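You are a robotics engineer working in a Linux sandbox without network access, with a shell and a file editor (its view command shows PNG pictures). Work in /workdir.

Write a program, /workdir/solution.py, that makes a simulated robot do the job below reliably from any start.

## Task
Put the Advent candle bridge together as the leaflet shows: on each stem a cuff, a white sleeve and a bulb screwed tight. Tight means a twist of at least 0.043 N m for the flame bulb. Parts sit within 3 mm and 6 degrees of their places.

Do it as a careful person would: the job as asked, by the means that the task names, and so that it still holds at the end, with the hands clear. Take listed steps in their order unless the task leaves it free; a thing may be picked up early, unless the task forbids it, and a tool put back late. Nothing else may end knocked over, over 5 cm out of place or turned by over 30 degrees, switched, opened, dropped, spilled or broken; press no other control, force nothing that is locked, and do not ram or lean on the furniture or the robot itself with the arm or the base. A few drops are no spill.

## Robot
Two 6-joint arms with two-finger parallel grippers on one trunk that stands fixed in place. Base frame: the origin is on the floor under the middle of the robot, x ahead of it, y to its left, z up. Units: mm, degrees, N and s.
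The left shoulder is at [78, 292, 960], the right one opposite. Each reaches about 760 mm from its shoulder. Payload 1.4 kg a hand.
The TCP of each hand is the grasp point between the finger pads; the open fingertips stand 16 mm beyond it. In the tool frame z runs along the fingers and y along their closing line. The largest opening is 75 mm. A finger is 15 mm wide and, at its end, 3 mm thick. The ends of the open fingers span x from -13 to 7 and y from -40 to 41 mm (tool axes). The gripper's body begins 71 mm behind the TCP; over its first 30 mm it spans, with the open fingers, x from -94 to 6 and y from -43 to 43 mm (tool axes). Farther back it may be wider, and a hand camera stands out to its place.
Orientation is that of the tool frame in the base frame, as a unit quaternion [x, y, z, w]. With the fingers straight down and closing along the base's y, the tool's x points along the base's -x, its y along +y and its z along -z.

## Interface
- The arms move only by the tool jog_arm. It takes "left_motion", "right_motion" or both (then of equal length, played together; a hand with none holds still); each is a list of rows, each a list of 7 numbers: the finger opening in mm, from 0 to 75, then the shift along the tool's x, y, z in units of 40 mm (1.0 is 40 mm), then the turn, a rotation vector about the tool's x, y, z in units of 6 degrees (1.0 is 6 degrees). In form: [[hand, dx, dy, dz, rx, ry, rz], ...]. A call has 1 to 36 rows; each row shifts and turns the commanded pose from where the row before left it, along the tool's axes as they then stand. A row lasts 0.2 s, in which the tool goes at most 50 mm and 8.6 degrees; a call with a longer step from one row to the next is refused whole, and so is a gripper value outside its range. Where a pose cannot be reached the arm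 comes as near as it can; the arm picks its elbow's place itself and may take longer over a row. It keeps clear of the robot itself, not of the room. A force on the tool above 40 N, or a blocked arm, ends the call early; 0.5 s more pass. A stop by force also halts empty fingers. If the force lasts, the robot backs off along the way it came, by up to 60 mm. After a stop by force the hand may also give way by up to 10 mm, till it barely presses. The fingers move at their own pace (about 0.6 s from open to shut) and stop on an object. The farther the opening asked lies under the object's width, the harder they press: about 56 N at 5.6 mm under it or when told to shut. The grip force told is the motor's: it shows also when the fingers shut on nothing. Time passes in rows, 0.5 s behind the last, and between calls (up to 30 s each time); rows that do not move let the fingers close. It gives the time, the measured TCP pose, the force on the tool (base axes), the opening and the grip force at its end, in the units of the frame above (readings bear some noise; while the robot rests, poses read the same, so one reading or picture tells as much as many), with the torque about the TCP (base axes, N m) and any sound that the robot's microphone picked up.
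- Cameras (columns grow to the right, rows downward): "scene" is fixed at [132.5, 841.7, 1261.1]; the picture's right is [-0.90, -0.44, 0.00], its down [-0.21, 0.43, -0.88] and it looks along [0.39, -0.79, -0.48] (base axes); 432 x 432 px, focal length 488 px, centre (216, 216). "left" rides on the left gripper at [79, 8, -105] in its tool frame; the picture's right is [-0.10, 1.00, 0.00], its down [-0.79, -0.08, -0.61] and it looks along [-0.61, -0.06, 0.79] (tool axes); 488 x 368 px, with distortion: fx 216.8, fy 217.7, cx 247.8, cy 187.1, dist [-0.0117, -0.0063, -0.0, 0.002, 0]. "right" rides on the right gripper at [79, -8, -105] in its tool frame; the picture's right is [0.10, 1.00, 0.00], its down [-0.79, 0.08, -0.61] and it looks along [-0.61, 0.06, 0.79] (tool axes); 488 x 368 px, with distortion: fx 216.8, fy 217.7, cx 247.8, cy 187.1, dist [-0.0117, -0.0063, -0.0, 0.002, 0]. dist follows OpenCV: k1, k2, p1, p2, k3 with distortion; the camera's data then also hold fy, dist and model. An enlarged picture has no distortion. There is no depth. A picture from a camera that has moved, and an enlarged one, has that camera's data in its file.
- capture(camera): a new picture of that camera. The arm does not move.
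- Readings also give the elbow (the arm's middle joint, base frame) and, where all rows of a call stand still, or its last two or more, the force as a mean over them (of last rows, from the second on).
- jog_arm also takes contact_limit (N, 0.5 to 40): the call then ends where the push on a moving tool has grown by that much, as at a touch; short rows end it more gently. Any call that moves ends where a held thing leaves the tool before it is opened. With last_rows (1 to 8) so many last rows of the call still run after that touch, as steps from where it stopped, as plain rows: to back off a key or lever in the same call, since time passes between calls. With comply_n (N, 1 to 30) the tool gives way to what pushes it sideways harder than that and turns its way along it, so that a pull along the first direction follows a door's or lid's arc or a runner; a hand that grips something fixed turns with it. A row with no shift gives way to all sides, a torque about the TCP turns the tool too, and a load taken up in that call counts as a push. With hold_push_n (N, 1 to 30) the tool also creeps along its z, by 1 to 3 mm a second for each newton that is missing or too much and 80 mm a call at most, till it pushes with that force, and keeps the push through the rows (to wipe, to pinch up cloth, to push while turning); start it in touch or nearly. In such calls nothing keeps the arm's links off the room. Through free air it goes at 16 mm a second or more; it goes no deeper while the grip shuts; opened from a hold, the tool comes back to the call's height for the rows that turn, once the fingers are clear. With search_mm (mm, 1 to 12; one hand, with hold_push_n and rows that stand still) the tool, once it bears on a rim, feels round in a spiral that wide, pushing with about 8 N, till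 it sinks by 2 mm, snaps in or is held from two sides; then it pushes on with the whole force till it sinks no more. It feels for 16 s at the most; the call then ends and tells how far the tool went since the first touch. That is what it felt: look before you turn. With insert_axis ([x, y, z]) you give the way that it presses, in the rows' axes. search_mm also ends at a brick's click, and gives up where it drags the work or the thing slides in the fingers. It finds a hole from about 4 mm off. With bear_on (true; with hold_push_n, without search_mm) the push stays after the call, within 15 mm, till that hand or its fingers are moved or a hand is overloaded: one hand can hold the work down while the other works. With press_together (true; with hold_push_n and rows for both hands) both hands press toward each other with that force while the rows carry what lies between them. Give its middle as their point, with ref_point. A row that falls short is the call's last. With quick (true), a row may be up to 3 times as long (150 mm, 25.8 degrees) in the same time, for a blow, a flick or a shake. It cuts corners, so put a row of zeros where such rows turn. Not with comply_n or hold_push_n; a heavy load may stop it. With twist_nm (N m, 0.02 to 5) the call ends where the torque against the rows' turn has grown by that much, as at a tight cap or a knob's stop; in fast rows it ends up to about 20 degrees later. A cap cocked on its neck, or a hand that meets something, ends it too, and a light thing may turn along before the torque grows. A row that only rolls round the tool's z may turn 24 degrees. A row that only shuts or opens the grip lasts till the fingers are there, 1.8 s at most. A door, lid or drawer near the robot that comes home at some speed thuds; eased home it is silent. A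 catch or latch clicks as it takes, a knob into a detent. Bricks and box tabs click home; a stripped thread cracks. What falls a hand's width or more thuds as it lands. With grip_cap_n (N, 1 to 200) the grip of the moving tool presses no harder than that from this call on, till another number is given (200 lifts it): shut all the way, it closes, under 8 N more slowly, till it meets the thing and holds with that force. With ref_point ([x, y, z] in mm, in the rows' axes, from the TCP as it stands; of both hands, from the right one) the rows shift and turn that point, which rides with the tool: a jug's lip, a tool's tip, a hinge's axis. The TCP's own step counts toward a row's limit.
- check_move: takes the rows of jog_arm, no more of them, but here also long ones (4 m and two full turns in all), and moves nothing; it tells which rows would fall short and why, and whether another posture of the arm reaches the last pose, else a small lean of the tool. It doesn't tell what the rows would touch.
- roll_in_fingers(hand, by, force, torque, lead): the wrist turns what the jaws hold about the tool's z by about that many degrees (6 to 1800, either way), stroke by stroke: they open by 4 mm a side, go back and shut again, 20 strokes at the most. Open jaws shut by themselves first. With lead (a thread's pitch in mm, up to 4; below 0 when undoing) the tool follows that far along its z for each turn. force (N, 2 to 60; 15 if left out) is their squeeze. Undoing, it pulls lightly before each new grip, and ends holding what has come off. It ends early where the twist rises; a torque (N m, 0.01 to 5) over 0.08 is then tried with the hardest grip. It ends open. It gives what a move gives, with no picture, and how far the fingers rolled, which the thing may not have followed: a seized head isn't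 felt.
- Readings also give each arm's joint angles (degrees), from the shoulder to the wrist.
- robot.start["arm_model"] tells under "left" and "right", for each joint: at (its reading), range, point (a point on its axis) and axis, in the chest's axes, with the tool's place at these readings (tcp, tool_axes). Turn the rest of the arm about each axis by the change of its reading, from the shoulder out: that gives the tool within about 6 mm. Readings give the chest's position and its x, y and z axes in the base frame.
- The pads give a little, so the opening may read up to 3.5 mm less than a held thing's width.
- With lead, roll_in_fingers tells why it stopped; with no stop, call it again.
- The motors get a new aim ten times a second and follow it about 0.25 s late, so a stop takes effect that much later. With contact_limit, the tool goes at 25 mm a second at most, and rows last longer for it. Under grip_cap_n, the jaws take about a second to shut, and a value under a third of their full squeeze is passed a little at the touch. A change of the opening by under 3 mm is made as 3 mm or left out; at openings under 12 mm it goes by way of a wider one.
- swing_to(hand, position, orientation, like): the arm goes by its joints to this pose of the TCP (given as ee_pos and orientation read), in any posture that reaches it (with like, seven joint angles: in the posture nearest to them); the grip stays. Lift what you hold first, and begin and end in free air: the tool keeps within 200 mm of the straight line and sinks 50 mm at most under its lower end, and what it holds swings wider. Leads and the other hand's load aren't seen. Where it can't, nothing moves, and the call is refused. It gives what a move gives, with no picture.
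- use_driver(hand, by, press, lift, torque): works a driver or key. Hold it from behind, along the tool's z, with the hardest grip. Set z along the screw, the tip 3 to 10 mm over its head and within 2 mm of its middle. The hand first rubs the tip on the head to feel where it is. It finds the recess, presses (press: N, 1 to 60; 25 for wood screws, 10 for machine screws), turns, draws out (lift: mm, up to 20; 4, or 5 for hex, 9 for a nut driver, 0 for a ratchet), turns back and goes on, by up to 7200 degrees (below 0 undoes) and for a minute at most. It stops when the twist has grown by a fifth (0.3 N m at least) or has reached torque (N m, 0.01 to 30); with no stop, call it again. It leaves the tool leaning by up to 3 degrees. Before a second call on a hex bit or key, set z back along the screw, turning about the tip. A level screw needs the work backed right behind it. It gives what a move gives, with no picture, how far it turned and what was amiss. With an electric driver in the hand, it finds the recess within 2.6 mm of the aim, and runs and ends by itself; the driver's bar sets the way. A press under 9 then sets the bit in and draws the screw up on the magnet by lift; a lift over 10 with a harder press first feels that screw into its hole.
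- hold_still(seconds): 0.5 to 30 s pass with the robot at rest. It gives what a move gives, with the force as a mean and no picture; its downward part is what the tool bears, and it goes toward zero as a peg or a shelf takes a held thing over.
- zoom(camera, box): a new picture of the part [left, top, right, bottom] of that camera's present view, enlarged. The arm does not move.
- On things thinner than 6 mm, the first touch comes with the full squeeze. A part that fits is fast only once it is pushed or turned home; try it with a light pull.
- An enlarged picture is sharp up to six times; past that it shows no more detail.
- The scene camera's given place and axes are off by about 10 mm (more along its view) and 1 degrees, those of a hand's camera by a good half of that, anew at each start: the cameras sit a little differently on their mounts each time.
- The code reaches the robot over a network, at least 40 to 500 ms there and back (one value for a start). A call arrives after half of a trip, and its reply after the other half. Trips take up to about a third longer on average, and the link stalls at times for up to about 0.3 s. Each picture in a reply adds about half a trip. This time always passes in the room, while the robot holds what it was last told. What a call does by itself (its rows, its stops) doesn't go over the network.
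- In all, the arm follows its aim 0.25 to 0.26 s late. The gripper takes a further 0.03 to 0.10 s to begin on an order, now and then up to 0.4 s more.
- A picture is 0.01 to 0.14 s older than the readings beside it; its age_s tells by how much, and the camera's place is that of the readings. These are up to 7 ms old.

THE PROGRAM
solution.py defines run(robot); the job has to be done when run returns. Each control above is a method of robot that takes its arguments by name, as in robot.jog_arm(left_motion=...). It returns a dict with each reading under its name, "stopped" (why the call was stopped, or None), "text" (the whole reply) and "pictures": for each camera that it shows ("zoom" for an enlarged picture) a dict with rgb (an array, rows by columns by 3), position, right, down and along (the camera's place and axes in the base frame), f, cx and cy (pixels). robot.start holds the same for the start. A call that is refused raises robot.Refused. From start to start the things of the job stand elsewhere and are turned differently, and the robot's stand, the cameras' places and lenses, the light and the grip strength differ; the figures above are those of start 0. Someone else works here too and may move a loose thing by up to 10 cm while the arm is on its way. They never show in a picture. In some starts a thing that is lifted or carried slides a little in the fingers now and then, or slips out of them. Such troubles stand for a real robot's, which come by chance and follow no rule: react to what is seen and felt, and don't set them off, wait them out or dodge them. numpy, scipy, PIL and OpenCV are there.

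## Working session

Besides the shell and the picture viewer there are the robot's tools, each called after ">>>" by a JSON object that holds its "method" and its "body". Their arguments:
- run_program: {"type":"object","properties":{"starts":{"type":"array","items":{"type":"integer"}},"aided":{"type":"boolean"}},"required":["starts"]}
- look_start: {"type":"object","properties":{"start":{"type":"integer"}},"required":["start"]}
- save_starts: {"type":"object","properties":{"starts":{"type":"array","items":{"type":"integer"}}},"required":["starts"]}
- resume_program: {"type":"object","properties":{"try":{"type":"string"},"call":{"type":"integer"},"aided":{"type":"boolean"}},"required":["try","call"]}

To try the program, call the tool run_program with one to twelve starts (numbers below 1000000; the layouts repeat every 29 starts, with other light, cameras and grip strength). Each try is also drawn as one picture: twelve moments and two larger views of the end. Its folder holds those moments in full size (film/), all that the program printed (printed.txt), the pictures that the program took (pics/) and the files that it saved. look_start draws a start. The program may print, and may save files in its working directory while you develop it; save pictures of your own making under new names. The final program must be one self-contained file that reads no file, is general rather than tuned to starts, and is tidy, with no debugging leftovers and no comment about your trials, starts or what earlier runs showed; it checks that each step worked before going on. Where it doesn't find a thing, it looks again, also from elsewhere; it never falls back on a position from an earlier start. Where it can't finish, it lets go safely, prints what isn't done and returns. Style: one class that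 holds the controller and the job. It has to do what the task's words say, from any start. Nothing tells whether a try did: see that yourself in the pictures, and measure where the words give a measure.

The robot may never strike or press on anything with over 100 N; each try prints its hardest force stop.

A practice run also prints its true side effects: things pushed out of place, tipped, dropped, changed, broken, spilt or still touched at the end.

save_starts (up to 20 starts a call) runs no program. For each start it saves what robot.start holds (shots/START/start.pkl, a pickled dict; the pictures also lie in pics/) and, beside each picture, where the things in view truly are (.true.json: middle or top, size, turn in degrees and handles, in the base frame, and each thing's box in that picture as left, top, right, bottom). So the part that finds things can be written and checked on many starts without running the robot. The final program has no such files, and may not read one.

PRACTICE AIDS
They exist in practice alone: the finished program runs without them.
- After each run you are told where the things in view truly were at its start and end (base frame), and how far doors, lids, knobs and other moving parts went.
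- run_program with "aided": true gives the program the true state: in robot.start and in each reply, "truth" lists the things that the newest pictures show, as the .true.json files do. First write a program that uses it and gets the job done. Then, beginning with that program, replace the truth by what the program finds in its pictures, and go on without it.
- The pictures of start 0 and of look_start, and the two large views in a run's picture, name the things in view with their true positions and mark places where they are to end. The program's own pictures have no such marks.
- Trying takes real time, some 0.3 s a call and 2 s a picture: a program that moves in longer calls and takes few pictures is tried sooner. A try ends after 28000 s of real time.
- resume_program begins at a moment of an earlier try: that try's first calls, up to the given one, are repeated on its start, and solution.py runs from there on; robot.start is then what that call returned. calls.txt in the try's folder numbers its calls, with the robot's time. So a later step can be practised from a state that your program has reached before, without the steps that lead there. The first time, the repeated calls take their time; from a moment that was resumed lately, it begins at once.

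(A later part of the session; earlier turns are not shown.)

```bash
cd /workdir && cat src/h_plan.py src/i_move.py src/j_look.py
```

```text
    # -------------------------------------------------------------- planning

    def obstacles(self, but=None):
        """All that an arm must not touch."""
        found = [ROBOT_BEAM, self.leaflet]
        if not self.surveyed:
            return [ROBOT_BEAM, block(shift([550, 0, TABLE]), (320, 800, 170))]
        for mark in self.marks:
            if mark.shape and mark is not but:
                found += blocks_of(mark.shape, self.pose_of(mark))
        return found + [block(part.pose, (KINDS[part.kind].radius, KINDS[part.kind].half))
                        for part in self.parts + self.mounted if part is not but]

    def clearance(self, arm, q, opening, obstacles, held=None):
        """How near the arm, and what it holds, comes to the table and the obstacles."""
        poses = self.arm_poses(arm, q)
        groups = [(poses[link], balls) for link, balls in ARM_BALLS] + [(poses[6], HAND_BALLS)]
        groups += [(poses[6] @ shift(np.multiply.outer(side * np.asarray(opening) / 2, Y)), FINGER_BALLS * [1, side, 1, 1])
                   for side in (-1, 1)]
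        if held:
            groups.append((poses[6] @ held.grip, part_balls(held.kind)))
        centres = np.concatenate([carry(pose, balls[:, :3]) for pose, balls in groups], -2)
        radii = np.concatenate([balls[:, 3] for _, balls in groups])
        return (np.minimum(distance(obstacles, centres), centres[..., 2] - TABLE) - radii).min(-1)

    def route(self, arm, start, goal):
        """A clear path of the joints: straight if it may be, else raised at the shoulder."""
        obstacles, opening = self.obstacles(), self.reply[arm.name + '_opening']
        ends = self.clearance(arm, np.array([start, goal]), opening, obstacles, arm.held) - 1
        home = self.solve(arm, tool_at([330, 260 * arm.side, 1030], 0, 20))
        best = (-np.inf, None)
        for via, (first, last) in product(([], [home]), sorted(product((0, 8, 16, 28), repeat=2), key=sum)):
            corners = [start, start - first * np.eye(6)[1], *via, goal - last * np.eye(6)[1], goal]
            path = np.vstack([np.linspace(a, b, int(np.ceil(norm((b - a) / [2, 2, 2, 5, 5, 7]))) + 1)[1:]
                              for a, b in zip(corners, corners[1:])] + [goal])
            points = place(links(np.vstack([start, path]))[6])
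            wanted = np.minimum(np.minimum(ends[0] + norm(points[1:] - points[0]) / 5,
                                           ends[1] + norm(points[1:] - points[-1]) / 5), 18)
            slack = (self.clearance(arm, path, opening, obstacles, arm.held) - wanted).min()
            best = max(best, (slack, path), key=lambda way: way[0])
            if slack >= 0:
                break
        return best[1]

    def rate(self, arm, poses, lifts, opening=None, obstacles=None):
        """What it costs to have the tool in each of the poses, lifted by each of the lifts;
        infinite where the arm can't, or would touch one of the obstacles."""
        q = self.solve(arm, lifted(poses, np.array(lifts, float)[:, None]))
        room = leeway(q).min(0)
        cost = np.where(room > 3, 12 / np.maximum(room, 1), np.inf)
        for layer, lift in zip(q, lifts):
            fine = np.isfinite(cost)
            if obstacles and fine.any():
                gap = self.clearance(arm, layer[fine], np.broadcast_to(opening, cost.shape)[fine], obstacles)
                cost[fine] += np.where(gap > min(0.8 + lift / 12, 5), 3 / np.maximum(gap, 1) ** 1.5, np.inf)
        return cost

    def choose(self, parts, stem, arms, now=None):
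        """The best grasp of one of the parts, with regard to mounting it afterwards. With the
        tool's pose now, grasps near it are preferred."""
        best = Record(cost=np.inf)
        for part, arm in product(parts, arms):
            poses, grips, openings, cost = grasps(part.kind, part.pose)
            if now is not None:
                cost = cost + norm(twist(inverse(now) @ poses)[:, 3:]) / 20
            cost = cost + self.rate(arm, poses, (0, 8, 20, 40, LIFT), openings, self.obstacles(part))
            onward = {}
            for k in np.argsort(cost):
                if cost[k] >= best.cost:
                    break
                key = (*np.round(axis_of(grips[k])[::2] * 12), *np.round(place(grips[k]) / 5))
                if key not in onward:
                    onward[key] = min(self.mounting(arm, part.kind, grips[k], stem).cost, 9)
                if cost[k] + onward[key] < best.cost:
                    best = Record(cost=cost[k] + onward[key], arm=arm, part=part, pose=poses[k], opening=openings[k],
                                  grip=grips[k])
        return best

    def over_stem(self, kind, grip, stem, azimuth):
        """The tool poses at which a held part just touches the top of a stem."""
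        pose = inverse(grip)
        pose = turn(Z, azimuth + 90 - heading(pose[:3, 1])) @ pose
        return shift(place(self.on_stem(stem, KINDS[kind].half))) @ pose

    def mounting(self, arm, kind, grip, stem):
        """The best way to set a held part on a stem: its cost, the azimuth, and the grip with
        the right end up."""
        size, azimuth, obstacles = KINDS[kind], np.arange(-180.0, 180, 6), self.obstacles()
        ways = []
        for end in [grip] if kind == 'bulb' else [grip, grip @ turn(Y, 180)]:
            poses = lifted(self.over_stem(kind, end, stem, azimuth), -size.depth)
            cost = np.maximum(self.rate(arm, poses, (0, size.depth + RETREAT), 2 * size.radius + 12, obstacles),
                              self.rate(arm, poses, (0, size.depth), 2 * size.radius, obstacles))
            ways.append(Record(cost=cost.min(), azimuth=azimuth[cost.argmin()], grip=end))
        return min(ways, key=lambda way: way.cost)

    def resting_place(self, arm, stem):
        """The tool pose in which to set the held part down, so that it can be taken in a better way."""
        held, obstacles = arm.held, self.obstacles()
        x, y = combos(range(290, 600, 22), range(-620, 621, 22))
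        spots = np.column_stack([x, y, 0 * x])
        spots[:, 2] = self.floor(spots)
        around = spots[:, None] + np.vstack([post(radius, 5, 5)[:28:2] for radius in (14, 28, 42)])
        spots = spots[(distance(obstacles, around).min(1) > 4.5) & (self.inland(spots) > 45)
                      & (np.ptp(self.floor(around), axis=1) == 0)]
        slopes = (95, -95) if held.kind == 'bulb' else (0, 180, 90, -90)
        upright = inverse(held.grip)
        upright = turn(Z, 90 - heading(upright[:3, 1])) @ upright
        tilt = min(slopes[:2] if held.kind in STEM_CUFFS else slopes, key=lambda a: axis_of(turn(Y, a) @ upright)[2])
        rest = along(np.zeros(3), axis_of(turn(Y, tilt)))
        rise = shift(-carry(rest, KINDS[held.kind].shape.points)[:, 2].min() * Z)
        frames = (shift(spots)[:, None] @ turn(Z, np.arange(-180, 180, 20)) @ rise).reshape(-1, 4, 4)
        poses = frames @ turn(Y, tilt) @ upright
        cost = self.rate(arm, poses, (0, LIFT))
        frames, poses, cost = (values[np.isfinite(cost)] for values in (frames, poses, cost))
        takes, grips, openings, extra = grasps(held.kind, rest)
        plain = np.flatnonzero(extra < extra.min() + 0.45)
        options = []
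        for other, k in product(self.arms, plain[::len(plain) // 40 + 1]):
            onward = min(self.mounting(other, held.kind, grips[k], stem).cost, 9 + 3 * (other is arm))
            total = cost + onward + self.rate(other, frames @ takes[k], (0, LIFT))
            options += [(total[n], other, k, n) for n in np.argsort(total)[:60:3]]
        best = (np.inf, None)
        for total, other, k, n in sorted(options, key=lambda option: option[0])[:80]:
            if total < best[0]:
                for hand, pose in ((arm, lifted(poses[n:n + 1], 2)), (other, frames[n:n + 1] @ takes[k])):
                    total += self.rate(hand, pose, (0, 20, LIFT), openings[k], obstacles)[0]
                best = min(best, (total, poses[n]), key=lambda option: option[0])
        return best[1]

    def stroke(self, arm, bulb):
        """The best sweep in which the arm can turn a bulb: its lean, its ends and its cost."""
        leans, azimuths = np.arange(-10, 61, 5), np.arange(170, -171, -10)
        lean, azimuth = combos(leans, azimuths)
        poses, obstacles = self.at_bulb(bulb, azimuth, lean), self.obstacles(bulb)
        cost = np.maximum(*(self.rate(arm, poses, (0,), opening, obstacles) for opening in (16, 32))).reshape(len(leans), -1)
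        entry = self.rate(arm, poses, (15, 30, RETREAT), 32, obstacles).reshape(len(leans), -1)
        return min((Record(arm=arm, lean=leans[row], first=azimuths[k], last=azimuths[k + steps],
                           cost=cost[row, k:k + steps + 1].max() + entry[row, k] + 30 / steps + abs(leans[row]) / 15)
                    for row, k, steps in product(range(len(leans)), range(len(azimuths)), range(3, 16))
                    if k + steps < len(azimuths)), key=lambda way: way.cost)

    def at_bulb(self, bulb, azimuth, lean):
        """The tool poses that hold a bulb in its socket by its widest part."""
        return tool_at(place(self.on_stem(bulb.stem, 16)), azimuth, lean) @ shift(-SCREW_SPOT)

    def awkwardness(self, spots):
        """How hard the stems would be to work at, with the base at these spots."""
        poses = on_table(spots)
        reach = np.array([carry(poses, STEM_TOPS)[..., :2] - place(arm.mount)[:2] for arm in self.arms])
        nearer, farther = np.sort(norm(reach), 0)
        in_line = abs((unit(reach) * poses[..., None, :2, 0]).sum(-1))
        cost = ((np.maximum(nearer - 440, 0) / 80) ** 2 + (np.maximum(340 - nearer, 0) / 50) ** 2
                + np.maximum(farther - 520, 0) / 300 * [0, 1, 2, 1, 0]
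                + np.where(norm(reach[0]) < norm(reach[1]), *in_line) ** 4 * np.maximum(nearer - 400, 0) / 200)
        return cost.sum(-1) + (np.maximum(375 - carry(poses, STEM_TOPS)[..., 0], 0) ** 2).sum(-1) / 4000

    def base_move(self):
        """How to bring the base to a handier spot, if that is worth it: the arm, the tool's pose
        on the base, and the spot."""
        here, obstacles = self.mean[self.base.slots], self.obstacles(self.base)
        x, y, angle = combos(range(330, 540, 15), range(-240, 241, 20), range(-80, 81, 10))
        spots = np.column_stack([x, here[1] + y, here[2] + angle])
        cost = self.awkwardness(spots) + norm(spots[:, :2] - here[:2]) / 300 + abs(angle) / 150 + 1.5
        worth = cost < self.awkwardness(here)
        spots, cost = spots[worth], cost[worth]
        plate = np.array(list(product(np.linspace(-162, 162, 19), (-40, -20, 0, 20, 40), [4.0])))
        plates = carry(on_table(spots), plate)
        cost += np.where((distance(obstacles, plates).min(1) > 12) & (self.inland(plates).min(1) > 20), 0, np.inf)
        for part in self.parts:
            cost += np.maximum(75 - norm(plates - place(part.pose)).min(1), 0) / 40
        azimuth, lean = combos(range(-180, 180, 10), (20, 30, 40))
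        grips = tool_at(STEM_TOPS[2] - 33 * Z, azimuth, lean)
        starts = [self.rate(arm, on_table(here) @ grips, (0, 30, LIFT), 45, self.obstacles()) for arm in self.arms]
        for k in np.argsort(cost)[:300]:
            path = on_table(np.linspace(here, spots[k], 13))
            if cost[k] < self.awkwardness(here) and distance(obstacles, carry(path[1:], plate + 12 * Z)).min() > 7:
                ways = [start + (40 - lean) / 20 + self.rate(arm, path[6] @ grips, (20,))
                        + self.rate(arm, path[-1] @ grips, (0, LIFT), 45, obstacles) for arm, start in zip(self.arms, starts)]
                if np.min(ways) < 6:
                    which, way = np.unravel_index(np.argmin(ways), np.shape(ways))
                    return self.arms[which], grips[way], spots[k]
        return None

    # -------------------------------------------------------------- moving

    def anchor(self, arm):
        """Gives the arm its aim outright, since that drifts over many rows."""
        pose = arm.mount @ links(arm.aim)[6]
        self.reply = self.robot.swing_to(hand=arm.name, position=place(pose).tolist(),
                                         orientation=Rotation.from_matrix(pose[:3, :3]).as_quat().tolist())

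    def send(self, arm, aims, **options):
        """Plays joint aims as rows of the tool."""
        if not np.isfinite(aims).all():
            raise RuntimeError('a pose is out of reach')
        rows = []
        for aim in aims:
            step = twist(inverse(links(arm.aim)[6]) @ links(aim)[6])
            count = int(max(norm(step[:3]) / 42, norm(step[3:]) / 7.6)) + 1
            poses = links(np.linspace(arm.aim, aim, count + 1))[6]
            rows += (twist(inverse(poses[:-1]) @ poses[1:]) / np.repeat([40, 6], 3)).tolist()
            arm.aim = aim
        for k in range(0, len(rows), 36):
            motion = [[float(arm.opening), *row] for row in rows[k:k + 36]]
            self.reply = self.robot.jog_arm(**{arm.name + '_motion': motion}, **options)
            if self.reply['stopped']:
                arm.aim = self.joints(arm)
                raise RuntimeError(self.reply['stopped'])

    def follow(self, arm, path, rest=0):
        """Leads the joints along a path, each aim being ahead by as much as its joint will trail."""
        reached, ways = self.joints(arm), [np.zeros(6)]
        for q in path:
            moves = abs(q - reached) > 0.07
            ways.append(np.where(moves, np.sign(q - reached), ways[-1]))
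            reached = np.where(moves, q, reached)
        load = torques(np.nan_to_num(path), [(6, arm.load, (0, 0, 0))])
        torque = torques(np.nan_to_num(path)) + load
        aims = path + ways[1:] * (FRICTION[0] + FRICTION[1] * abs(torque)) - SAG[0] - SAG[1] * torque - load / STIFFNESS
        self.send(arm, [*aims] + [aims[-1]] * rest)

    def trace(self, arm, poses, rest=0):
        self.follow(arm, self.solve(arm, poses @ inverse(arm.stray)), rest)

    def slide(self, arm, pose, step=18):
        """Moves the tool to a pose in a straight line."""
        start = self.tool(arm)
        way = twist(inverse(start) @ pose)
        shares = np.linspace(0, 1, int(max(norm(way[:3]) / step, norm(way[3:]) / 5)) + 2)[1:]
        self.trace(arm, start @ nudge(shares[:, None] * way))

    def settle(self, arm, pose, tolerance=1.4):
        """Slides to a pose, and tries again while the tool has stopped too far from it."""
        for _ in range(4):
            self.slide(arm, pose)
            if norm(place(pose) - place(self.tool(arm))) < tolerance:
                break

    def travel(self, arm, pose, opening=None):
        """Takes the tool to a pose on a clear way, the other arm being parked."""
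        for other in self.arms:
            if other is not arm and not other.parked:
                self.park(other)
        path = self.route(arm, self.joints(arm), self.solve(arm, pose))
        arm.stray, arm.parked = np.eye(4), False
        arm.opening = arm.opening if opening is None else opening
        self.follow(arm, path)
        self.anchor(arm)

    def park(self, arm):
        arm.stray = np.eye(4)
        goal = self.solve(arm, tool_at([230, 520 * arm.side, 1000], 50 * arm.side, 10))
        self.follow(arm, self.route(arm, self.joints(arm), goal))
        arm.parked = True

    def grip(self, arm, opening, force=200):
        arm.opening = opening
        self.send(arm, [arm.aim], grip_cap_n=force)

    def grips(self, arm, radius):
        """Whether the fingers have stopped on something of that radius."""
        return -5 < self.reply[arm.name + '_opening'] - 2 * radius < 2.5

    def bear(self, arm, load):
        """Takes up a load (kg) or hands it back, the tool staying where it is."""
        change = torques(self.joints(arm), [(6, load - arm.load, (0, 0, 0))]) / STIFFNESS
        arm.load = load
        self.send(arm, np.linspace(arm.aim, arm.aim - change, 5)[1:])

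    def wiggle(self, arm, radius):
        """Circles the tool's aim, ever more narrowly and pressing a little, so that a part drops in."""
        k = np.arange(1, 25)
        r = radius * (1 - k / 24)
        shifts = np.column_stack([r * np.cos(k * np.pi / 4), r * np.sin(k * np.pi / 4), -np.minimum(k / 4, 1)])
        self.send(arm, arm.aim + shifts @ np.linalg.inv(jacobian(arm.aim))[:, :3].T)

    # -------------------------------------------------------------- looking

    def snap(self, arm, box=None):
        """A view through the hand's camera, or enlarged from a box of it."""
        if box is None:
            reply = self.robot.capture(camera=arm.name)
        else:
            reply = self.robot.zoom(camera=arm.name, box=[int(edge) for edge in box])
        self.reply = {**self.reply, **reply}
        return self.view_from(arm, reply['pictures']['zoom' if box else arm.name])

    def close_up(self, view, point):
        """An enlarged view of a point, from where a wide one was just taken."""
        half = np.array([96, 72])
        middle = project(view, place(inverse(view.camera) @ shift(point)))
        middle = np.clip(middle, half, view.rgb.shape[1::-1] - half).round()
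        return self.snap(view.arm, [*middle - half, *middle + half])

    def look(self, arm):
        """Takes a view, and corrects the hand's pose by the base and the boards in it."""
        view = self.snap(arm)
        self.loosen(self.base, 0.4)
        if not self.locate(view) and view.misfits:
            for mark in view.misfits:
                self.loosen(mark, 8)
            self.locate(view)
        if any(mark is self.base for mark in view.misfits) and not self.find_base(view):
            self.base_lost = True
            raise RuntimeError('the base is not where it was')
        if view.misfits:
            self.locate(view, [self.base])
        arm.stray = inverse(self.arm_poses(arm, view.q)[6]) @ view.tool
        if arm.held:
            self.fit_held(view)
        return view

    def fit_held(self, view):
        """Corrects the grip by a view. The pads centre a part, but it may slide and tilt between them."""
        held = view.arm.held
        body, from_tool = KINDS[held.kind].shape, inverse(view.camera) @ view.tool
        others = self.in_the_way(view, body)
        axis = axis_of(held.taken)
        centred = shift(place(held.taken) * [1, 0, 1]) @ turn(Y, np.degrees(np.arctan2(axis[0], axis[2])))

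        def grip(x):
            return shift(x[..., :3]) @ centred @ turn(x[..., 3:] @ [X, Y])

        def scenes(x):
            return [(view, [(body, from_tool @ grip(x))] + others, [0])]

        fits = []
        for doubt in (1.5, 6):
            spread = np.array([doubt, 0.6, doubt, 1.5, 2 * doubt])
            x, _, edges = fit(scenes, np.zeros(5), np.zeros(5), np.diag(spread ** -2.0), doubt > 3)
            fits.append((share_found(edges) - doubt / 50, x, edges))
            if share_found(edges) > 0.8:
                break
        share, x, held.edges = max(fits, key=lambda found: found[0])
        if share > 0.4:
            held.grip = grip(x)
            if x is not fits[0][1]:
                held.taken = held.grip

    def survey(self):
        """Looks over the table with both hands, learns the arms' errors and finds the things."""
        views = []
        for arm in self.arms:
            for k, (x, y, z, azimuth, lean) in enumerate(SURVEY):
                self.travel(arm, tool_at([x, y * arm.side, z], azimuth * arm.side, lean))
                if arm.opening == 75:
                    self.locate(self.snap(arm, [130, 100, 360, 273]), [], fingers=True)
                    self.grip(arm, 0)
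                views.append(self.snap(arm))
        views.sort(key=lambda view: -view.colours['red'].sum())
        if not any(self.find_base(view) for view in views[:6]):
            raise RuntimeError('the base is not to be seen')
        for view in views:
            if view.colours['red'].sum() > 3000:
                self.locate(view)
        for _ in range(2):
            self.find_boards([view for view in views if view.located])
            for view in views:
                self.locate(view)
            self.tell_boards([view for view in views if view.located])
        views = [view for view in views if view.located]
        self.map_table(views)
        self.find_parts(views)
        self.surveyed = True

    def search(self, point, rounds=16):
        """Looks again from one place after another, nearest to a point first, till nothing is missing."""
        outlooks = [(arm, tool_at([x, y * arm.side, z + 25], azimuth * arm.side, lean))
                    for arm in self.arms for x, y, z, azimuth, lean in SURVEY]
        outlooks.sort(key=lambda outlook: norm(place(outlook[1] @ shift([-60, 0, 200])) - point))
        views = []
        for arm, pose in outlooks[:rounds]:
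            if not self.base_lost and not any(map(self.missing, KINDS)):
                return
            if not arm.held and np.isfinite(self.rate(arm, pose[None], (0,), 0, self.obstacles())):
                self.travel(arm, pose, 0)
                if self.base_lost:
                    self.base_lost = not self.find_base(self.snap(arm))
                else:
                    views.append(self.look(arm))
                    self.find_parts(views[-3:])

    def review(self, view, target):
        """Corrects the loose parts round the target by a close view, and tells if that is still there."""
        point = place(target.pose)
        for part in [part for part in self.parts if norm(place(part.pose) - point) < 110]:
            bodies = [(KINDS[part.kind].shape, inverse(view.camera) @ part.pose)]
            found = self.best_fit([view], part.kind, part.pose, 6)
            shown = (cover(view, bodies) & ~cover(view, self.in_the_way(view))).sum() / (cover(view, bodies).sum() + 1)
            if found.merit > 1.1 and (part is target or norm(place(found.pose) - place(part.pose)) < 5):
                part.pose = found.pose
            elif part is target or (found.merit < 0.7 and shown > 0.9 and found.edges[0].amount > 15):
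                self.parts = [other for other in self.parts if other is not part]
        self.find_parts([view], (point[0] - 150, point[0] + 150, point[1] - 150, point[1] + 150))
        return any(part is target for part in self.parts)

    def height_on(self, view, kind, stem, heights):
        """Where a view shows a part on a stem: the best fit from each of the heights, or None."""
        body, others = KINDS[kind].shape, self.in_the_way(view) + [
            (KINDS[part.kind].shape, inverse(view.camera) @ part.pose)
            for part in self.mounted if (part.kind, part.stem) != (kind, stem)]

        def scenes(x):
            pose = self.on_stem(stem, 0) @ shift(x[:, :3]) @ turn(x[:, 3:] @ [X, Y])
            return [(view, [(body, inverse(view.camera) @ pose)] + others, [0])]

        fits = []
        for height in heights:
            x = np.array([0, 0, height, 0, 0], float)
            x, _, edges = fit(scenes, x, x, np.diag(np.array([0.7, 0.7, 3, 2, 2]) ** -2.0), False)
            pose = self.on_stem(stem, 0) @ shift(x[:3]) @ turn(x[3:] @ [X, Y])
            fits.append(Record(x=x, edges=edges, merit=self.merit([view], [others], kind, pose, edges)))
        return max(fits, key=lambda found: found.merit)
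```

```bash
cd /workdir && cat src/k_job.py dev/debug.py dev/rep.py dev/ex14.py dev/show.py dev/pl1.py dev/pl3.py dev/off.py
```

```text
    # -------------------------------------------------------------- the steps

    def bring_base(self):
        """Carries the base by its middle stem to where both arms can work at it."""
        move = self.base_move()
        if move is None:
            return
        arm, grip, spot = move
        self.travel(arm, lifted(self.pose_of(self.base) @ grip, LIFT), 45)
        self.look(arm)
        start, end = self.pose_of(self.base) @ grip, on_table(spot) @ grip
        self.settle(arm, start, 1.5)
        self.grip(arm, 0)
        if not self.grips(arm, 7.8):
            raise RuntimeError('the fingers missed the stem')
        self.bear(arm, BASE_MASS)
        self.slide(arm, lifted(start, 17), 5)
        self.slide(arm, lifted(end, 17), 8)
        self.slide(arm, end, 4)
        self.bear(arm, 0)
        self.grip(arm, 45)
        self.loosen(self.base, 5, spot)
        self.slide(arm, lifted(end, LIFT))
        self.look(arm)

    def fetch(self, kind, stem):
        """Picks up the part that suits the stem best, and gives the arm that holds it."""
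        grasp = self.choose([part for part in self.parts if part.kind == kind], stem, self.arms)
        for _ in range(3):
            if grasp.cost == np.inf:
                raise RuntimeError(f'no {KINDS[kind].name} is within reach')
            arm, part = grasp.arm, grasp.part
            self.travel(arm, lifted(grasp.pose, LIFT), grasp.opening)
            if not self.review(self.look(arm), part):
                raise RuntimeError(f'the {KINDS[kind].name} is not where it was')
            grasp = self.choose([part], stem, [arm], self.tool(arm))
            if grasp.cost < np.inf:
                way = twist(inverse(self.tool(arm)) @ lifted(grasp.pose, LIFT))
                if norm(way[:3]) < 25 and norm(way[3:]) < 17:
                    break
        else:
            raise RuntimeError(f'the {KINDS[kind].name} could not be lined up')
        arm.opening = grasp.opening
        self.slide(arm, lifted(grasp.pose, 45))
        self.settle(arm, lifted(grasp.pose, 18), 2)
        self.settle(arm, lifted(grasp.pose, -0.5), 1.8)
        taken = inverse(self.tool(arm)) @ grasp.pose @ grasp.grip
        self.grip(arm, 0, SQUEEZE)
        if not self.grips(arm, KINDS[kind].radius):
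            raise RuntimeError(f'the fingers missed the {KINDS[kind].name}')
        arm.held = Record(kind=kind, grip=taken, taken=taken)
        self.parts = [other for other in self.parts if other is not part]
        self.slide(arm, lifted(grasp.pose, LIFT))
        self.check_hold(arm)
        self.look(arm)
        return arm

    def check_hold(self, arm):
        if not self.grips(arm, KINDS[arm.held.kind].radius):
            raise RuntimeError(f'the {KINDS[arm.held.kind].name} has slipped out')

    def let_go(self, arm):
        held, arm.held = arm.held, None
        self.grip(arm, 2 * KINDS[held.kind].radius + 12)
        return held

    def set_down(self, arm, stem):
        """Lays the held part where it can be taken in a better way."""
        pose = self.resting_place(arm, stem)
        if pose is None:
            raise RuntimeError('there is no room to set a part down')
        self.travel(arm, lifted(pose, LIFT))
        self.check_hold(arm)
        self.look(arm)
        lying = pose @ arm.held.grip
        pose = shift(place(self.rested(arm.held.kind, lying)) - place(lying)) @ pose
        self.slide(arm, lifted(pose, 12))
        self.settle(arm, pose, 1.2)
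        held = self.let_go(arm)
        self.parts.append(Record(kind=held.kind, pose=along(place(pose @ held.grip), axis_of(lying))))
        self.slide(arm, lifted(pose, LIFT))

    def mount(self, arm, stem, way):
        """Sets the held part on the stem."""
        held, size = arm.held, KINDS[arm.held.kind]
        if way.grip is not held.grip:
            held.grip, held.taken = way.grip, held.taken @ turn(Y, 180)

        def above(height):
            return lifted(self.over_stem(held.kind, held.grip, stem, way.azimuth), height)

        self.travel(arm, above(RETREAT))
        self.check_hold(arm)
        self.look(arm)
        self.settle(arm, above(HOVER), 2)
        self.fit_held(self.close_up(self.look(arm), place(self.tool(arm) @ held.grip)))
        self.settle(arm, above(3))
        self.slide(arm, above(-4), 2)
        self.wiggle(arm, 5)
        if held.kind != 'bulb':
            for depth in (12, size.depth):
                here = self.tool(arm)
                self.slide(arm, lifted(here, place(above(-depth))[2] - place(here)[2]), 5)
                if place(self.tool(arm))[2] > place(above(-depth))[2] + 4.5:
                    raise RuntimeError(f'the {size.name} does not go onto its stem')
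        self.check_hold(arm)
        self.let_go(arm)
        part = Record(kind=held.kind, stem=stem, height=size.seat + THREAD * (held.kind == 'bulb'), tight=False)
        self.slide(arm, above(RETREAT))
        seen = self.height_on(self.look(arm), held.kind, stem, [part.height])
        part.pose = self.on_stem(stem, part.height)
        self.mounted.append(part)

    def screw(self, bulb):
        """Turns a bulb home in strokes, till the fingers slip on it with more twist than it needs."""
        way = min((self.stroke(arm, bulb) for arm in self.arms), key=lambda way: way.cost)
        if way.cost == np.inf:
            raise RuntimeError('no arm can turn the bulb')
        arm, sweep = way.arm, way.first - way.last
        self.travel(arm, lifted(self.at_bulb(bulb, way.first, way.lean), RETREAT), 32)
        self.look(arm)
        poses = self.at_bulb(bulb, np.linspace(way.first, way.last, int(sweep / 6.5) + 2), way.lean)
        sinking = lifted(poses, -np.linspace(0.5, 1 + PITCH * sweep / 360, len(poses)))
        forth, back = (self.solve(arm, path @ inverse(arm.stray)) for path in (sinking[1:], poses[-2::-1]))
        self.settle(arm, poses[0])
        twists = []
        while len(twists) * sweep < 360 * (THREAD / PITCH + 2) and not bulb.tight:
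            self.grip(arm, 0, SQUEEZE)
            if not self.grips(arm, KINDS['bulb'].radius):
                raise RuntimeError('the bulb is not in its socket')
            self.follow(arm, forth, 2)
            twists.append(self.reply[arm.name + '_ft_torque'][2])
            self.grip(arm, 32)
            self.follow(arm, back)
            free = np.median(twists[:max(1, int(720 / sweep))])
            bulb.tight = len(twists) * sweep > 720 and min(twists[-2:]) > free + 0.06
        bulb.twists = twists
        self.slide(arm, lifted(poses[0], RETREAT))
        bulb.height = KINDS['bulb'].seat
        seen = self.height_on(self.look(arm), 'bulb', bulb.stem, [bulb.height, bulb.height + THREAD])

    def install(self, kind, stem):
        """Takes the next step towards having a part of this kind on the stem; tells if it is there."""
        part = next((part for part in self.mounted if (part.kind, part.stem) == (kind, stem)), None)
        if part:
            if kind == 'bulb' and not part.tight:
                self.screw(part)
            return kind != 'bulb' or part.tight
        arm = next((arm for arm in self.arms if arm.held), None) or self.fetch(kind, stem)
        way = self.mounting(arm, kind, arm.held.grip, stem)
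        if way.cost < 12:
            self.mount(arm, stem, way)
        else:
            self.set_down(arm, stem)
        return False

    def recover(self):
        """After a mishap: gets the hand clear, and looks for what has gone astray."""
        for arm in self.arms:
            if not arm.parked:
                if arm.load:
                    self.bear(arm, 0)
                    self.base_lost = True
                if arm.held and not self.grips(arm, KINDS[arm.held.kind].radius):
                    arm.held = None
                if not arm.held:
                    self.grip(arm, min(self.reply[arm.name + '_opening'] + 12, 75))
                pose = self.tool(arm)
                for height in (60, 40, 20):
                    if leeway(self.solve(arm, lifted(pose, height))) > 1:
                        self.slide(arm, lifted(pose, height))
                        break
                self.search(place(pose))

    def persist(self, step, tries):
        """Repeats a step till it says that it is done, mending what goes wrong on the way."""
        mishap = False
        for _ in range(tries):
            try:
                if mishap:
                    mishap = False
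                    self.recover()
                if step() is not False:
                    return True
            except (RuntimeError, self.robot.Refused) as trouble:
                print('Trying again:', trouble)
                mishap = True
        return False

    def run(self):
        for arm in self.arms:
            arm.aim = self.joints(arm)
            self.anchor(arm)
        self.persist(self.survey, 2)
        self.search(np.array([450, 0, TABLE]))
        self.persist(self.bring_base, 3)
        for kind in KINDS:
            for stem in KINDS[kind].stems:
                if not self.persist(lambda: self.install(kind, stem), 9):
                    print(f'Not done: the {KINDS[kind].name} on stem {stem + 1}')
        for arm in self.arms:
            self.park(arm)


def run(robot):
    CandleBridge(robot).run()


# ---- development wrapper (not part of the final program)
import pickle, time, copy, traceback
np.set_printoptions(precision=1, suppress=True, linewidth=220, legacy='1.25')
cv2.setNumThreads(1)
LOG = open('log.txt', 'w'); SHOTS = []


class Counter:
    def __init__(s, robot): s.r = robot; s.n = 0; s.start = robot.start; s.Refused = robot.Refused; s.truth = {}; s.last = robot.start
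    def __getattr__(s, name):
        def call(**kw):
            s.n += 1; r = getattr(s.r, name)(**kw); s.last = r
            if 'sound' in r['text'] or 'hear' in r['text']: print(s.n, 'SOUND', [l[:150] for l in r['text'].split('\n') if 'sound' in l or 'hear' in l], file=LOG)
            return r
        return call


class Debug(CandleBridge):
    def say(s, *a): print(s.robot.n, *a, file=LOG, flush=True)
    def things(s, name): return [t for t in s.robot.last.get('truth', []) if name in t['name']]
    def true_rel(s, kind, stem):
        """truth of the nearest part of this kind, from the stem's top, in world axes"""
        b = s.things('base'); P = s.things(KINDS[kind].name.split()[-1])
        if not b or not P: return None
        b = b[0]; yaw = b['yaw'] + 180 * round((s.mean[62] - b['yaw']) / 180)
        top = place(on_table([*b['centre'][:2], yaw]) @ shift(STEM_TOPS[stem])); t = min(P, key=lambda t: norm((t['centre'] - top) * [1, 1, .2]))
        return t['centre'] - top, t['tilt']
    def state(s):
        c = lambda p: {k: v for k, v in vars(p).items() if k != 'edges'}
        return copy.deepcopy(dict(mean=s.mean, information=s.information.astype(np.float64), parts=[c(p) for p in s.parts], mounted=[c(p) for p in s.mounted], rim=s.rim, leaflet=s.leaflet, surveyed=s.surveyed,
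            shapes=[([BASE, SLAB, None] + BOARDS).index(m.shape) if 0 else [i for i, b in enumerate([BASE, SLAB, None] + BOARDS) if b is m.shape][0] for m in s.marks],
            arms=[{**vars(a), 'held': a.held and c(a.held)} for a in s.arms], reply={k: v for k, v in s.reply.items() if k not in ('pictures', 'text')}))
    def view_from(s, arm, picture):
        SHOTS.append(dict(n=s.robot.n, arm=arm.name, state=s.state(), pic={k: v for k, v in picture.items() if k != 'rgb'}, why=[f.name for f in traceback.extract_stack()[-7:-2]]))
        return super().view_from(arm, picture)
    def look(s, arm):
        v = super().look(arm); s.say('  look', int(v.located), round(share_found(v.edges), 2), int(sum(e.amount for e in v.edges)), 'stray', twist(arm.stray)[:3], 'base', s.mean[60:63]); return v
    def fit_held(s, view):
        super().fit_held(view); h = view.arm.held; a = axis_of(h.grip); t = axis_of(h.taken)
        s.say('  held', round(share_found(h.edges), 2), place(h.grip), 'lean %.1f side %.1f' % (np.degrees(np.arctan2(-a[0], -a[2])), np.degrees(a[1])), 'taken', place(h.taken), '%.1f' % np.degrees(np.arctan2(-t[0], -t[2])), 'o', s.reply[view.arm.name + '_opening'])
    def survey(s):
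        super().survey(); s.say('survey', s.mean[60:], [(p.kind, place(p.pose).round().astype(int).tolist(), round(p.merit, 2)) for p in s.parts])
    def base_move(s):
        m = super().base_move(); s.say('base_move', round(s.awkwardness(s.mean[60:63]), 1), m and (m[0].name, m[2], round(s.awkwardness(m[2]), 1))); return m
    def choose(s, parts, stem, arms, now=None):
        g = super().choose(parts, stem, arms, now)
        s.say('choose', stem, round(g.cost, 1), *((g.arm.name, g.part.kind, place(g.part.pose), 'slope %d head %d' % (slope(axis_of(g.part.pose)), heading(axis_of(g.part.pose))), 'az %d lean %d open %d' % (heading(g.pose[:3, 1]) - 90, np.degrees(np.arcsin(-g.pose[2, 0])), g.opening)) if g.cost < np.inf else ())); return g
    def mount(s, arm, stem, way):
        s.say('MOUNT', arm.held.kind, stem, arm.name, 'az', way.azimuth, 'cost', round(way.cost, 1)); s.now = (arm.held.kind, stem); super().mount(arm, stem, way); s.now = None
    def rel(s, arm, tag):
        if getattr(s, 'now', None) and arm.held:
            k, stem = s.now; s.say('   ', tag, place(s.tool(arm) @ arm.held.grip) - place(s.on_stem(stem, KINDS[k].half)), 'true', (r := s.true_rel(k, stem)) and (r[0] - KINDS[k].half * Z, r[1]), 'Fz', s.reply[arm.name + '_force'][2])
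    def wiggle(s, arm, radius): s.rel(arm, 'pressed'); super().wiggle(arm, radius); s.rel(arm, 'wiggled')
    def settle(s, arm, pose, tolerance=1.4):
        CandleBridge.settle(s, arm, pose, tolerance)
        if tolerance < 2: s.rel(arm, 'settled') if getattr(s, 'now', None) else s.say('    settled', place(s.tool(arm)) - place(pose))
    def let_go(s, arm): s.rel(arm, 'release'); return super().let_go(arm)
    def set_down(s, arm, stem): s.say('SET DOWN'); s.now = None; super().set_down(arm, stem); s.say('  at', place(s.parts[-1].pose))
    def height_on(s, view, kind, stem, heights):
        f = super().height_on(view, kind, stem, heights); s.say('  seen', kind, f.x, 'merit %.2f' % f.merit, int(f.edges[0].amount), 'true', s.true_rel(kind, stem)); return f
    def screw(s, bulb):
        s.say('SCREW', bulb.stem); super().screw(bulb); s.say('  twists', bulb.twists, bulb.tight)
    def stroke(s, arm, bulb):
        w = super().stroke(arm, bulb); s.say('  stroke', arm.name, w.lean, w.first, w.last, round(w.cost, 1)); return w
    def recover(s): s.say('RECOVER'); s.now = None; super().recover()


def run(robot):
    global print
    say = print; job = Debug(Counter(robot)); t0 = time.time(); c0 = time.process_time()
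    def print(*a, **k):
        say(job.robot.n, *a, **k) if not k else say(*a, **k)
        if not k: say(job.robot.n, '!!', *a, file=LOG, flush=True)
    try: job.run()
    finally:
        pickle.dump(SHOTS, open('shots.pkl', 'wb')); say('calls', job.robot.n, 'pics', len(SHOTS), 'wall', int(time.time() - t0), 'cpu', int(time.process_time() - c0))
from off import *
import os
def shots(run): return pickle.load(open(f'/workdir/runs/{run}/shots.pkl','rb'))
def thaw(run,shot):
    import copy
    st=copy.deepcopy(shot['state']);J=job()
    for k in('mean','information','rim','leaflet','surveyed','reply'): setattr(J,k,st[k])
    J.parts=[Record(**p) for p in st['parts']];J.mounted=[Record(**p) for p in st['mounted']]
    for m,k in zip(J.marks,st['shapes']): m.shape=([BASE,SLAB,None]+BOARDS)[k]
    J.arms=[Record(**{**a,'held':a['held'] and Record(**a['held'])}) for a in st['arms']]
    f=glob.glob(f"/workdir/runs/{run}/pics/{shot['n']+1:03d}_*.png");pic=dict(shot['pic'],rgb=cv2.imread(f[0])[...,::-1].copy())
    arm=J.arms[shot['arm']=='right'];return J,arm,pic
def at(run,n): return thaw(run,[s for s in shots(run) if s['n']==n][0])


class Exp(Debug):
    def run(s):
        for arm in s.arms: arm.aim = s.joints(arm); s.anchor(arm)
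        s.survey(); s.bring_base(); rng = np.random.default_rng(1); pick = int(s.robot.start['left_ee_pos'][0] * 10)
        for kind, stem, force in (('white', 1, 25), ('green', 4, 200), ('bulb', 0, 30)):
            global SQUEEZE; SQUEEZE = force
            for _ in range(3):
                try: arm = s.fetch(kind, stem); break
                except RuntimeError as e: print(e); s.recover()
            held = arm.held; way = s.mounting(arm, kind, held.grip, stem)
            if way.grip is not held.grip: held.grip, held.taken = way.grip, held.taken @ turn(Y, 180)
            above = lambda h: lifted(s.over_stem(kind, held.grip, stem, way.azimuth), h)
            s.travel(arm, above(RETREAT)); s.look(arm); a = axis_of(held.grip); res = {}
            def spiral(goal, r, z, per):
                k = np.arange(len(r)) * 2 * np.pi / per
                s.trace(arm, shift(np.c_[r * np.cos(k), r * np.sin(k), z]) @ goal)
            def old(goal): s.slide(arm, lifted(goal, -4), 2); s.wiggle(arm, 5)
            def rose(goal):
                k = np.arange(24); r = 2.5 * np.sin(k * np.pi / 2); s.trace(arm, shift(np.c_[r * np.cos(k * .3), r * np.sin(k * .3), np.linspace(0, -6, 24)]) @ goal)
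            def tap(goal):
                k = np.arange(24); r = np.linspace(2.5, .5, 24); s.trace(arm, shift(np.c_[r * np.cos(k * .9), r * np.sin(k * .9), np.linspace(0, -6, 24) + 1.2 * (-1) ** k * (k < 21)]) @ goal)
            plans = dict(old=old, sp25=lambda g: spiral(g, np.linspace(2.5, .3, 24), np.linspace(0, -6, 24), 6), sp4=lambda g: spiral(g, np.r_[0, 1.5, 3, np.linspace(4, .3, 21)], np.linspace(0, -6, 24), 6), rose=rose, tap=tap)
            for i in range(5):
                s.settle(arm, above(HOVER), 2); s.fit_held(s.close_up(s.look(arm), place(s.tool(arm) @ held.grip)))
                off = 1.5 * np.array([np.cos(i * 1.26), np.sin(i * 1.26), 0])
                for name, f in plans.items():
                    s.slide(arm, shift(off) @ above(4)); f(shift(off) @ above(0)); r = s.true_rel(kind, stem); e = place(s.tool(arm)) - place(above(0))
                    res.setdefault(name, []).append('%d/%d(%d)' % (r[0][2] - KINDS[kind].half, e[2], min(r[1], 180 - r[1]))); s.say(name, off, e, r)
                    s.slide(arm, lifted(s.tool(arm), 4 - e[2]))
            print(kind, arm.name, 'lean %d' % np.degrees(np.arctan2(-a[0], -a[2])), '; '.join(k + ' ' + ' '.join(v) for k, v in res.items()))
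            s.slide(arm, above(30)); s.mount(arm, stem, s.mounting(arm, kind, held.grip, stem)) if kind == 'bulb' else None
            while arm.held:
                try: s.mount(arm, stem, s.mounting(arm, kind, held.grip, stem))
                except RuntimeError as e:
                    print(e); s.recover(); pick += 1
                    if pick % 4 == 0: return
Debug = Exp
import pickle,sys,numpy as np,cv2
def grid(ims,cols,name,scale=1):
    h=max(i.shape[0] for i in ims);w=max(i.shape[1] for i in ims);rows=(len(ims)+cols-1)//cols
    o=np.zeros((rows*h,cols*w,3),np.uint8)
    for k,i in enumerate(ims):
        if i.ndim==2:i=np.dstack([i]*3)
        o[k//cols*h:k//cols*h+i.shape[0],k%cols*w:k%cols*w+i.shape[1]]=i
    if scale!=1:o=cv2.resize(o,None,fx=scale,fy=scale,interpolation=cv2.INTER_AREA if scale<1 else cv2.INTER_CUBIC)
    cv2.imwrite(name,o[...,::-1])
def load(s): return pickle.load(open(f'/workdir/runs/019_start{s}/data.pkl','rb'))
STARTS=[0,1,4,7,8,11,12,18,19,22,24,26]
from off import *
def world(s):
    J=restore(s);J.map_table([v for v in J.views if v.located]);J.surveyed=True
    J.parts=[Record(kind=k,pose=p) for k,p in pickle.load(open(f'/workdir/tmp/parts{s}.pkl','rb'))];return J
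def top(J,size=.5):
    P=ground((160,900,-800,800));V=[v for v in J.views if v.located];a=np.dstack([from_above(V,c,P) for c in('wood','table','white')]);a=((a+1)*100).astype(np.uint8)
    a[abs(J.inland(P))<2]=255;a[abs(distance(J.obstacles(),P+5*Z))<1.5]=(255,255,0);a[abs(distance(J.obstacles(),P+15*Z))<1.5]=(255,255,0);return a[::-1,::-1].copy()
if __name__=='__main__':
    ims=[]
    for s in STARTS:
        J=restore(s);V=[v for v in J.views if v.located];J.map_table(V);J.find_parts(V);J.surveyed=True;pickle.dump([(p.kind,p.pose) for p in J.parts],open(f'/workdir/tmp/parts{s}.pkl','wb'))
        t=time.time();o=[]
        for p in J.parts:
            g=[x for a in J.arms for x in J.grasps(a,p)[:1]];b=min(g,key=lambda x:x.cost) if g else None
            if b is None or b.cost>4.5: o.append((p.kind,place(p.pose).round().tolist(),round(slope(axis_of(p.pose))),round(heading(axis_of(p.pose))),b and (round(b.cost,1),b.skew)))
        print(s,len(J.parts),round(time.time()-t,1),o);ims.append(top(J))
    grid(ims,3,'/workdir/tmp/a.png',.8)
from pl1 import *
for s in map(int,sys.argv[1:]) if sys.argv[1:] else STARTS:
    J=world(s);J.reply={'left_opening':30,'right_opening':30};t=time.time();here=J.mean[60:63].copy();m=J.base_move()
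    print(s,here,round(J.awkwardness(here),1),m and (m[0].name,m[2],round(J.awkwardness(m[2]),1)),round(time.time()-t,1))
    if m: J.mean[60:63]=m[2]
    for kind in KINDS:
        o=[]
        for stem in KINDS[kind].stems:
            t=time.time();g=J.choose([p for p in J.parts if p.kind==kind],stem,J.arms)
            if g.cost==np.inf: o.append('NONE');continue
            J.parts=[p for p in J.parts if p is not g.part];w=J.mounting(g.arm,kind,g.grip,stem);txt='%s%.1f'%(g.arm.name[0],g.cost)
            for _ in range(2):
              if w.cost>=12:
                g.arm.held=Record(kind=kind,grip=g.grip);P=J.resting_place(g.arm,stem);g.arm.held=None
                if P is None: txt+='>NOROOM';break
                P=P@g.grip;g=J.choose([Record(kind=kind,pose=along(place(P),axis_of(P)))],stem,J.arms)
                if g.cost==np.inf: txt+='>NONE';break
                w=J.mounting(g.arm,kind,g.grip,stem);txt+='>%s%.1f'%(g.arm.name[0],g.cost)
            h=KINDS[kind].seat;part=Record(kind=kind,stem=stem,height=h,pose=J.on_stem(stem,h));J.mounted.append(part)
            if kind=='bulb':
                a=axis_of(w.grip);k=min((J.stroke(a_,part) for a_ in J.arms),key=lambda w:w.cost);txt+='/%d[%d,%d]'%(np.degrees(np.arctan2(-a[0],-a[2])),k.lean,k.first-k.last)
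            o.append(txt+'(%ds)'%(time.time()-t))
        print('  ',kind,*o)
import sys,glob,pickle,time,types
sys.path.insert(0,'/workdir/dev')
from show import *
from lay import layout
src=''.join(open(f).read() for f in sorted(glob.glob('/workdir/src/*.py')))
open('/workdir/tmp/built.py','w').write(src);sys.path.insert(0,'/workdir/tmp')
from built import *
np.set_printoptions(precision=2,suppress=True,linewidth=200,legacy="1.25")
cv2.setNumThreads(1)
def job():
    return CandleBridge(types.SimpleNamespace(start={'left_opening':75,'right_opening':75}))
def mkview(J,d):
    arm=J.arms[d['h']=='right'];J.joints=lambda a:np.degrees(d['q']);J.reply={d['h']+'_opening':d['opening']};v=J.view_from(arm,d['pic']);del J.joints;return v
def draw(view,edges,scale=1,crop=None):
    a=cv2.resize((255*(view.rgb/255.)**.8).astype(np.uint8),None,fx=scale,fy=scale,interpolation=cv2.INTER_CUBIC)
    for e in edges:
        for u,s in zip(e.pixels,e.rim): cv2.circle(a,tuple(np.round((u+.5)*scale-.5).astype(int).tolist()),0 if scale<3 else 1,(0,255,255) if s else(255,0,255),-1)
    return a
def boot(s,say=False):
    J=job();D=load(s);V=[mkview(J,d) for d in D if d['tag']=='view'];t=time.time()
    for d in D:
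        if d['tag']=='fingers' and d['opening']>70: v=mkview(J,d);J.locate(v,[],True);print('f',round(share_found(v.edges),2),end=' ')
    order=sorted(V,key=lambda v:-v.colours['red'].sum())
    for v in order:
        if J.find_base(v): break
    for v in order:
        if v.colours['red'].sum()>3000: J.locate(v)
    for v in V:
        if not v.located: J.settle_view(v,np.zeros(6))
    J.find_boards([v for v in V if v.located])
    for k in range(2):
        for v in order: J.locate(v)
        if k==0: J.find_boards([v for v in V if v.located]);J.tell_boards([v for v in V if v.located])
    print(s,[[i for i,b in enumerate(BOARDS) if b is m.shape] for m in J.marks[1:]],min(round(share_found(v.edges),2) for v in V if v.located),sum(v.located for v in V),round(time.time()-t,1))
    J.views=V;return J,D
def restore(s):
    J=job();J.views=[];J.mean,J.information,sh,cams=pickle.load(open(f'/workdir/tmp/cal{s}.pkl','rb'));J.base.shape=BASE
    for m,k in zip(J.marks[1:],sh): m.shape=BOARDS[k]
    for d,(st,loc) in zip([d for d in load(s) if d['tag']=='view'],cams):
        v=mkview(J,d);v.located=loc;J.settle_view(v,st);J.views.append(v)
    return J
def truth(J,s):
    L=layout(s);b=[t for t in L if 'base' in t['name']][0];m=J.mean[60:63];T=on_table([m[0],m[1],wrap(m[2]-b['yaw'],180)])@shift([-b['centre'][0],-b['centre'][1],-740])
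    return [Record(name=t['name'].split()[-1],p=place(T@shift(t['centre'])),yaw=t['yaw']+wrap(m[2]-b['yaw'],180),tilt=t['tilt']) for t in L if 'base' not in t['name'] and 'board' not in t['name']]
if __name__=='__main__':
    for s in map(int,sys.argv[1:]):
        J,D=boot(s)
        pickle.dump((J.mean,J.information,[[i for i,b in enumerate(BOARDS) if b is m.shape][0] for m in J.marks[1:]],[(twist(inverse(J.arm_poses(v.arm,v.q)[6])@v.tool),v.located) for v in J.views]),open(f'/workdir/tmp/cal{s}.pkl','wb'))
```

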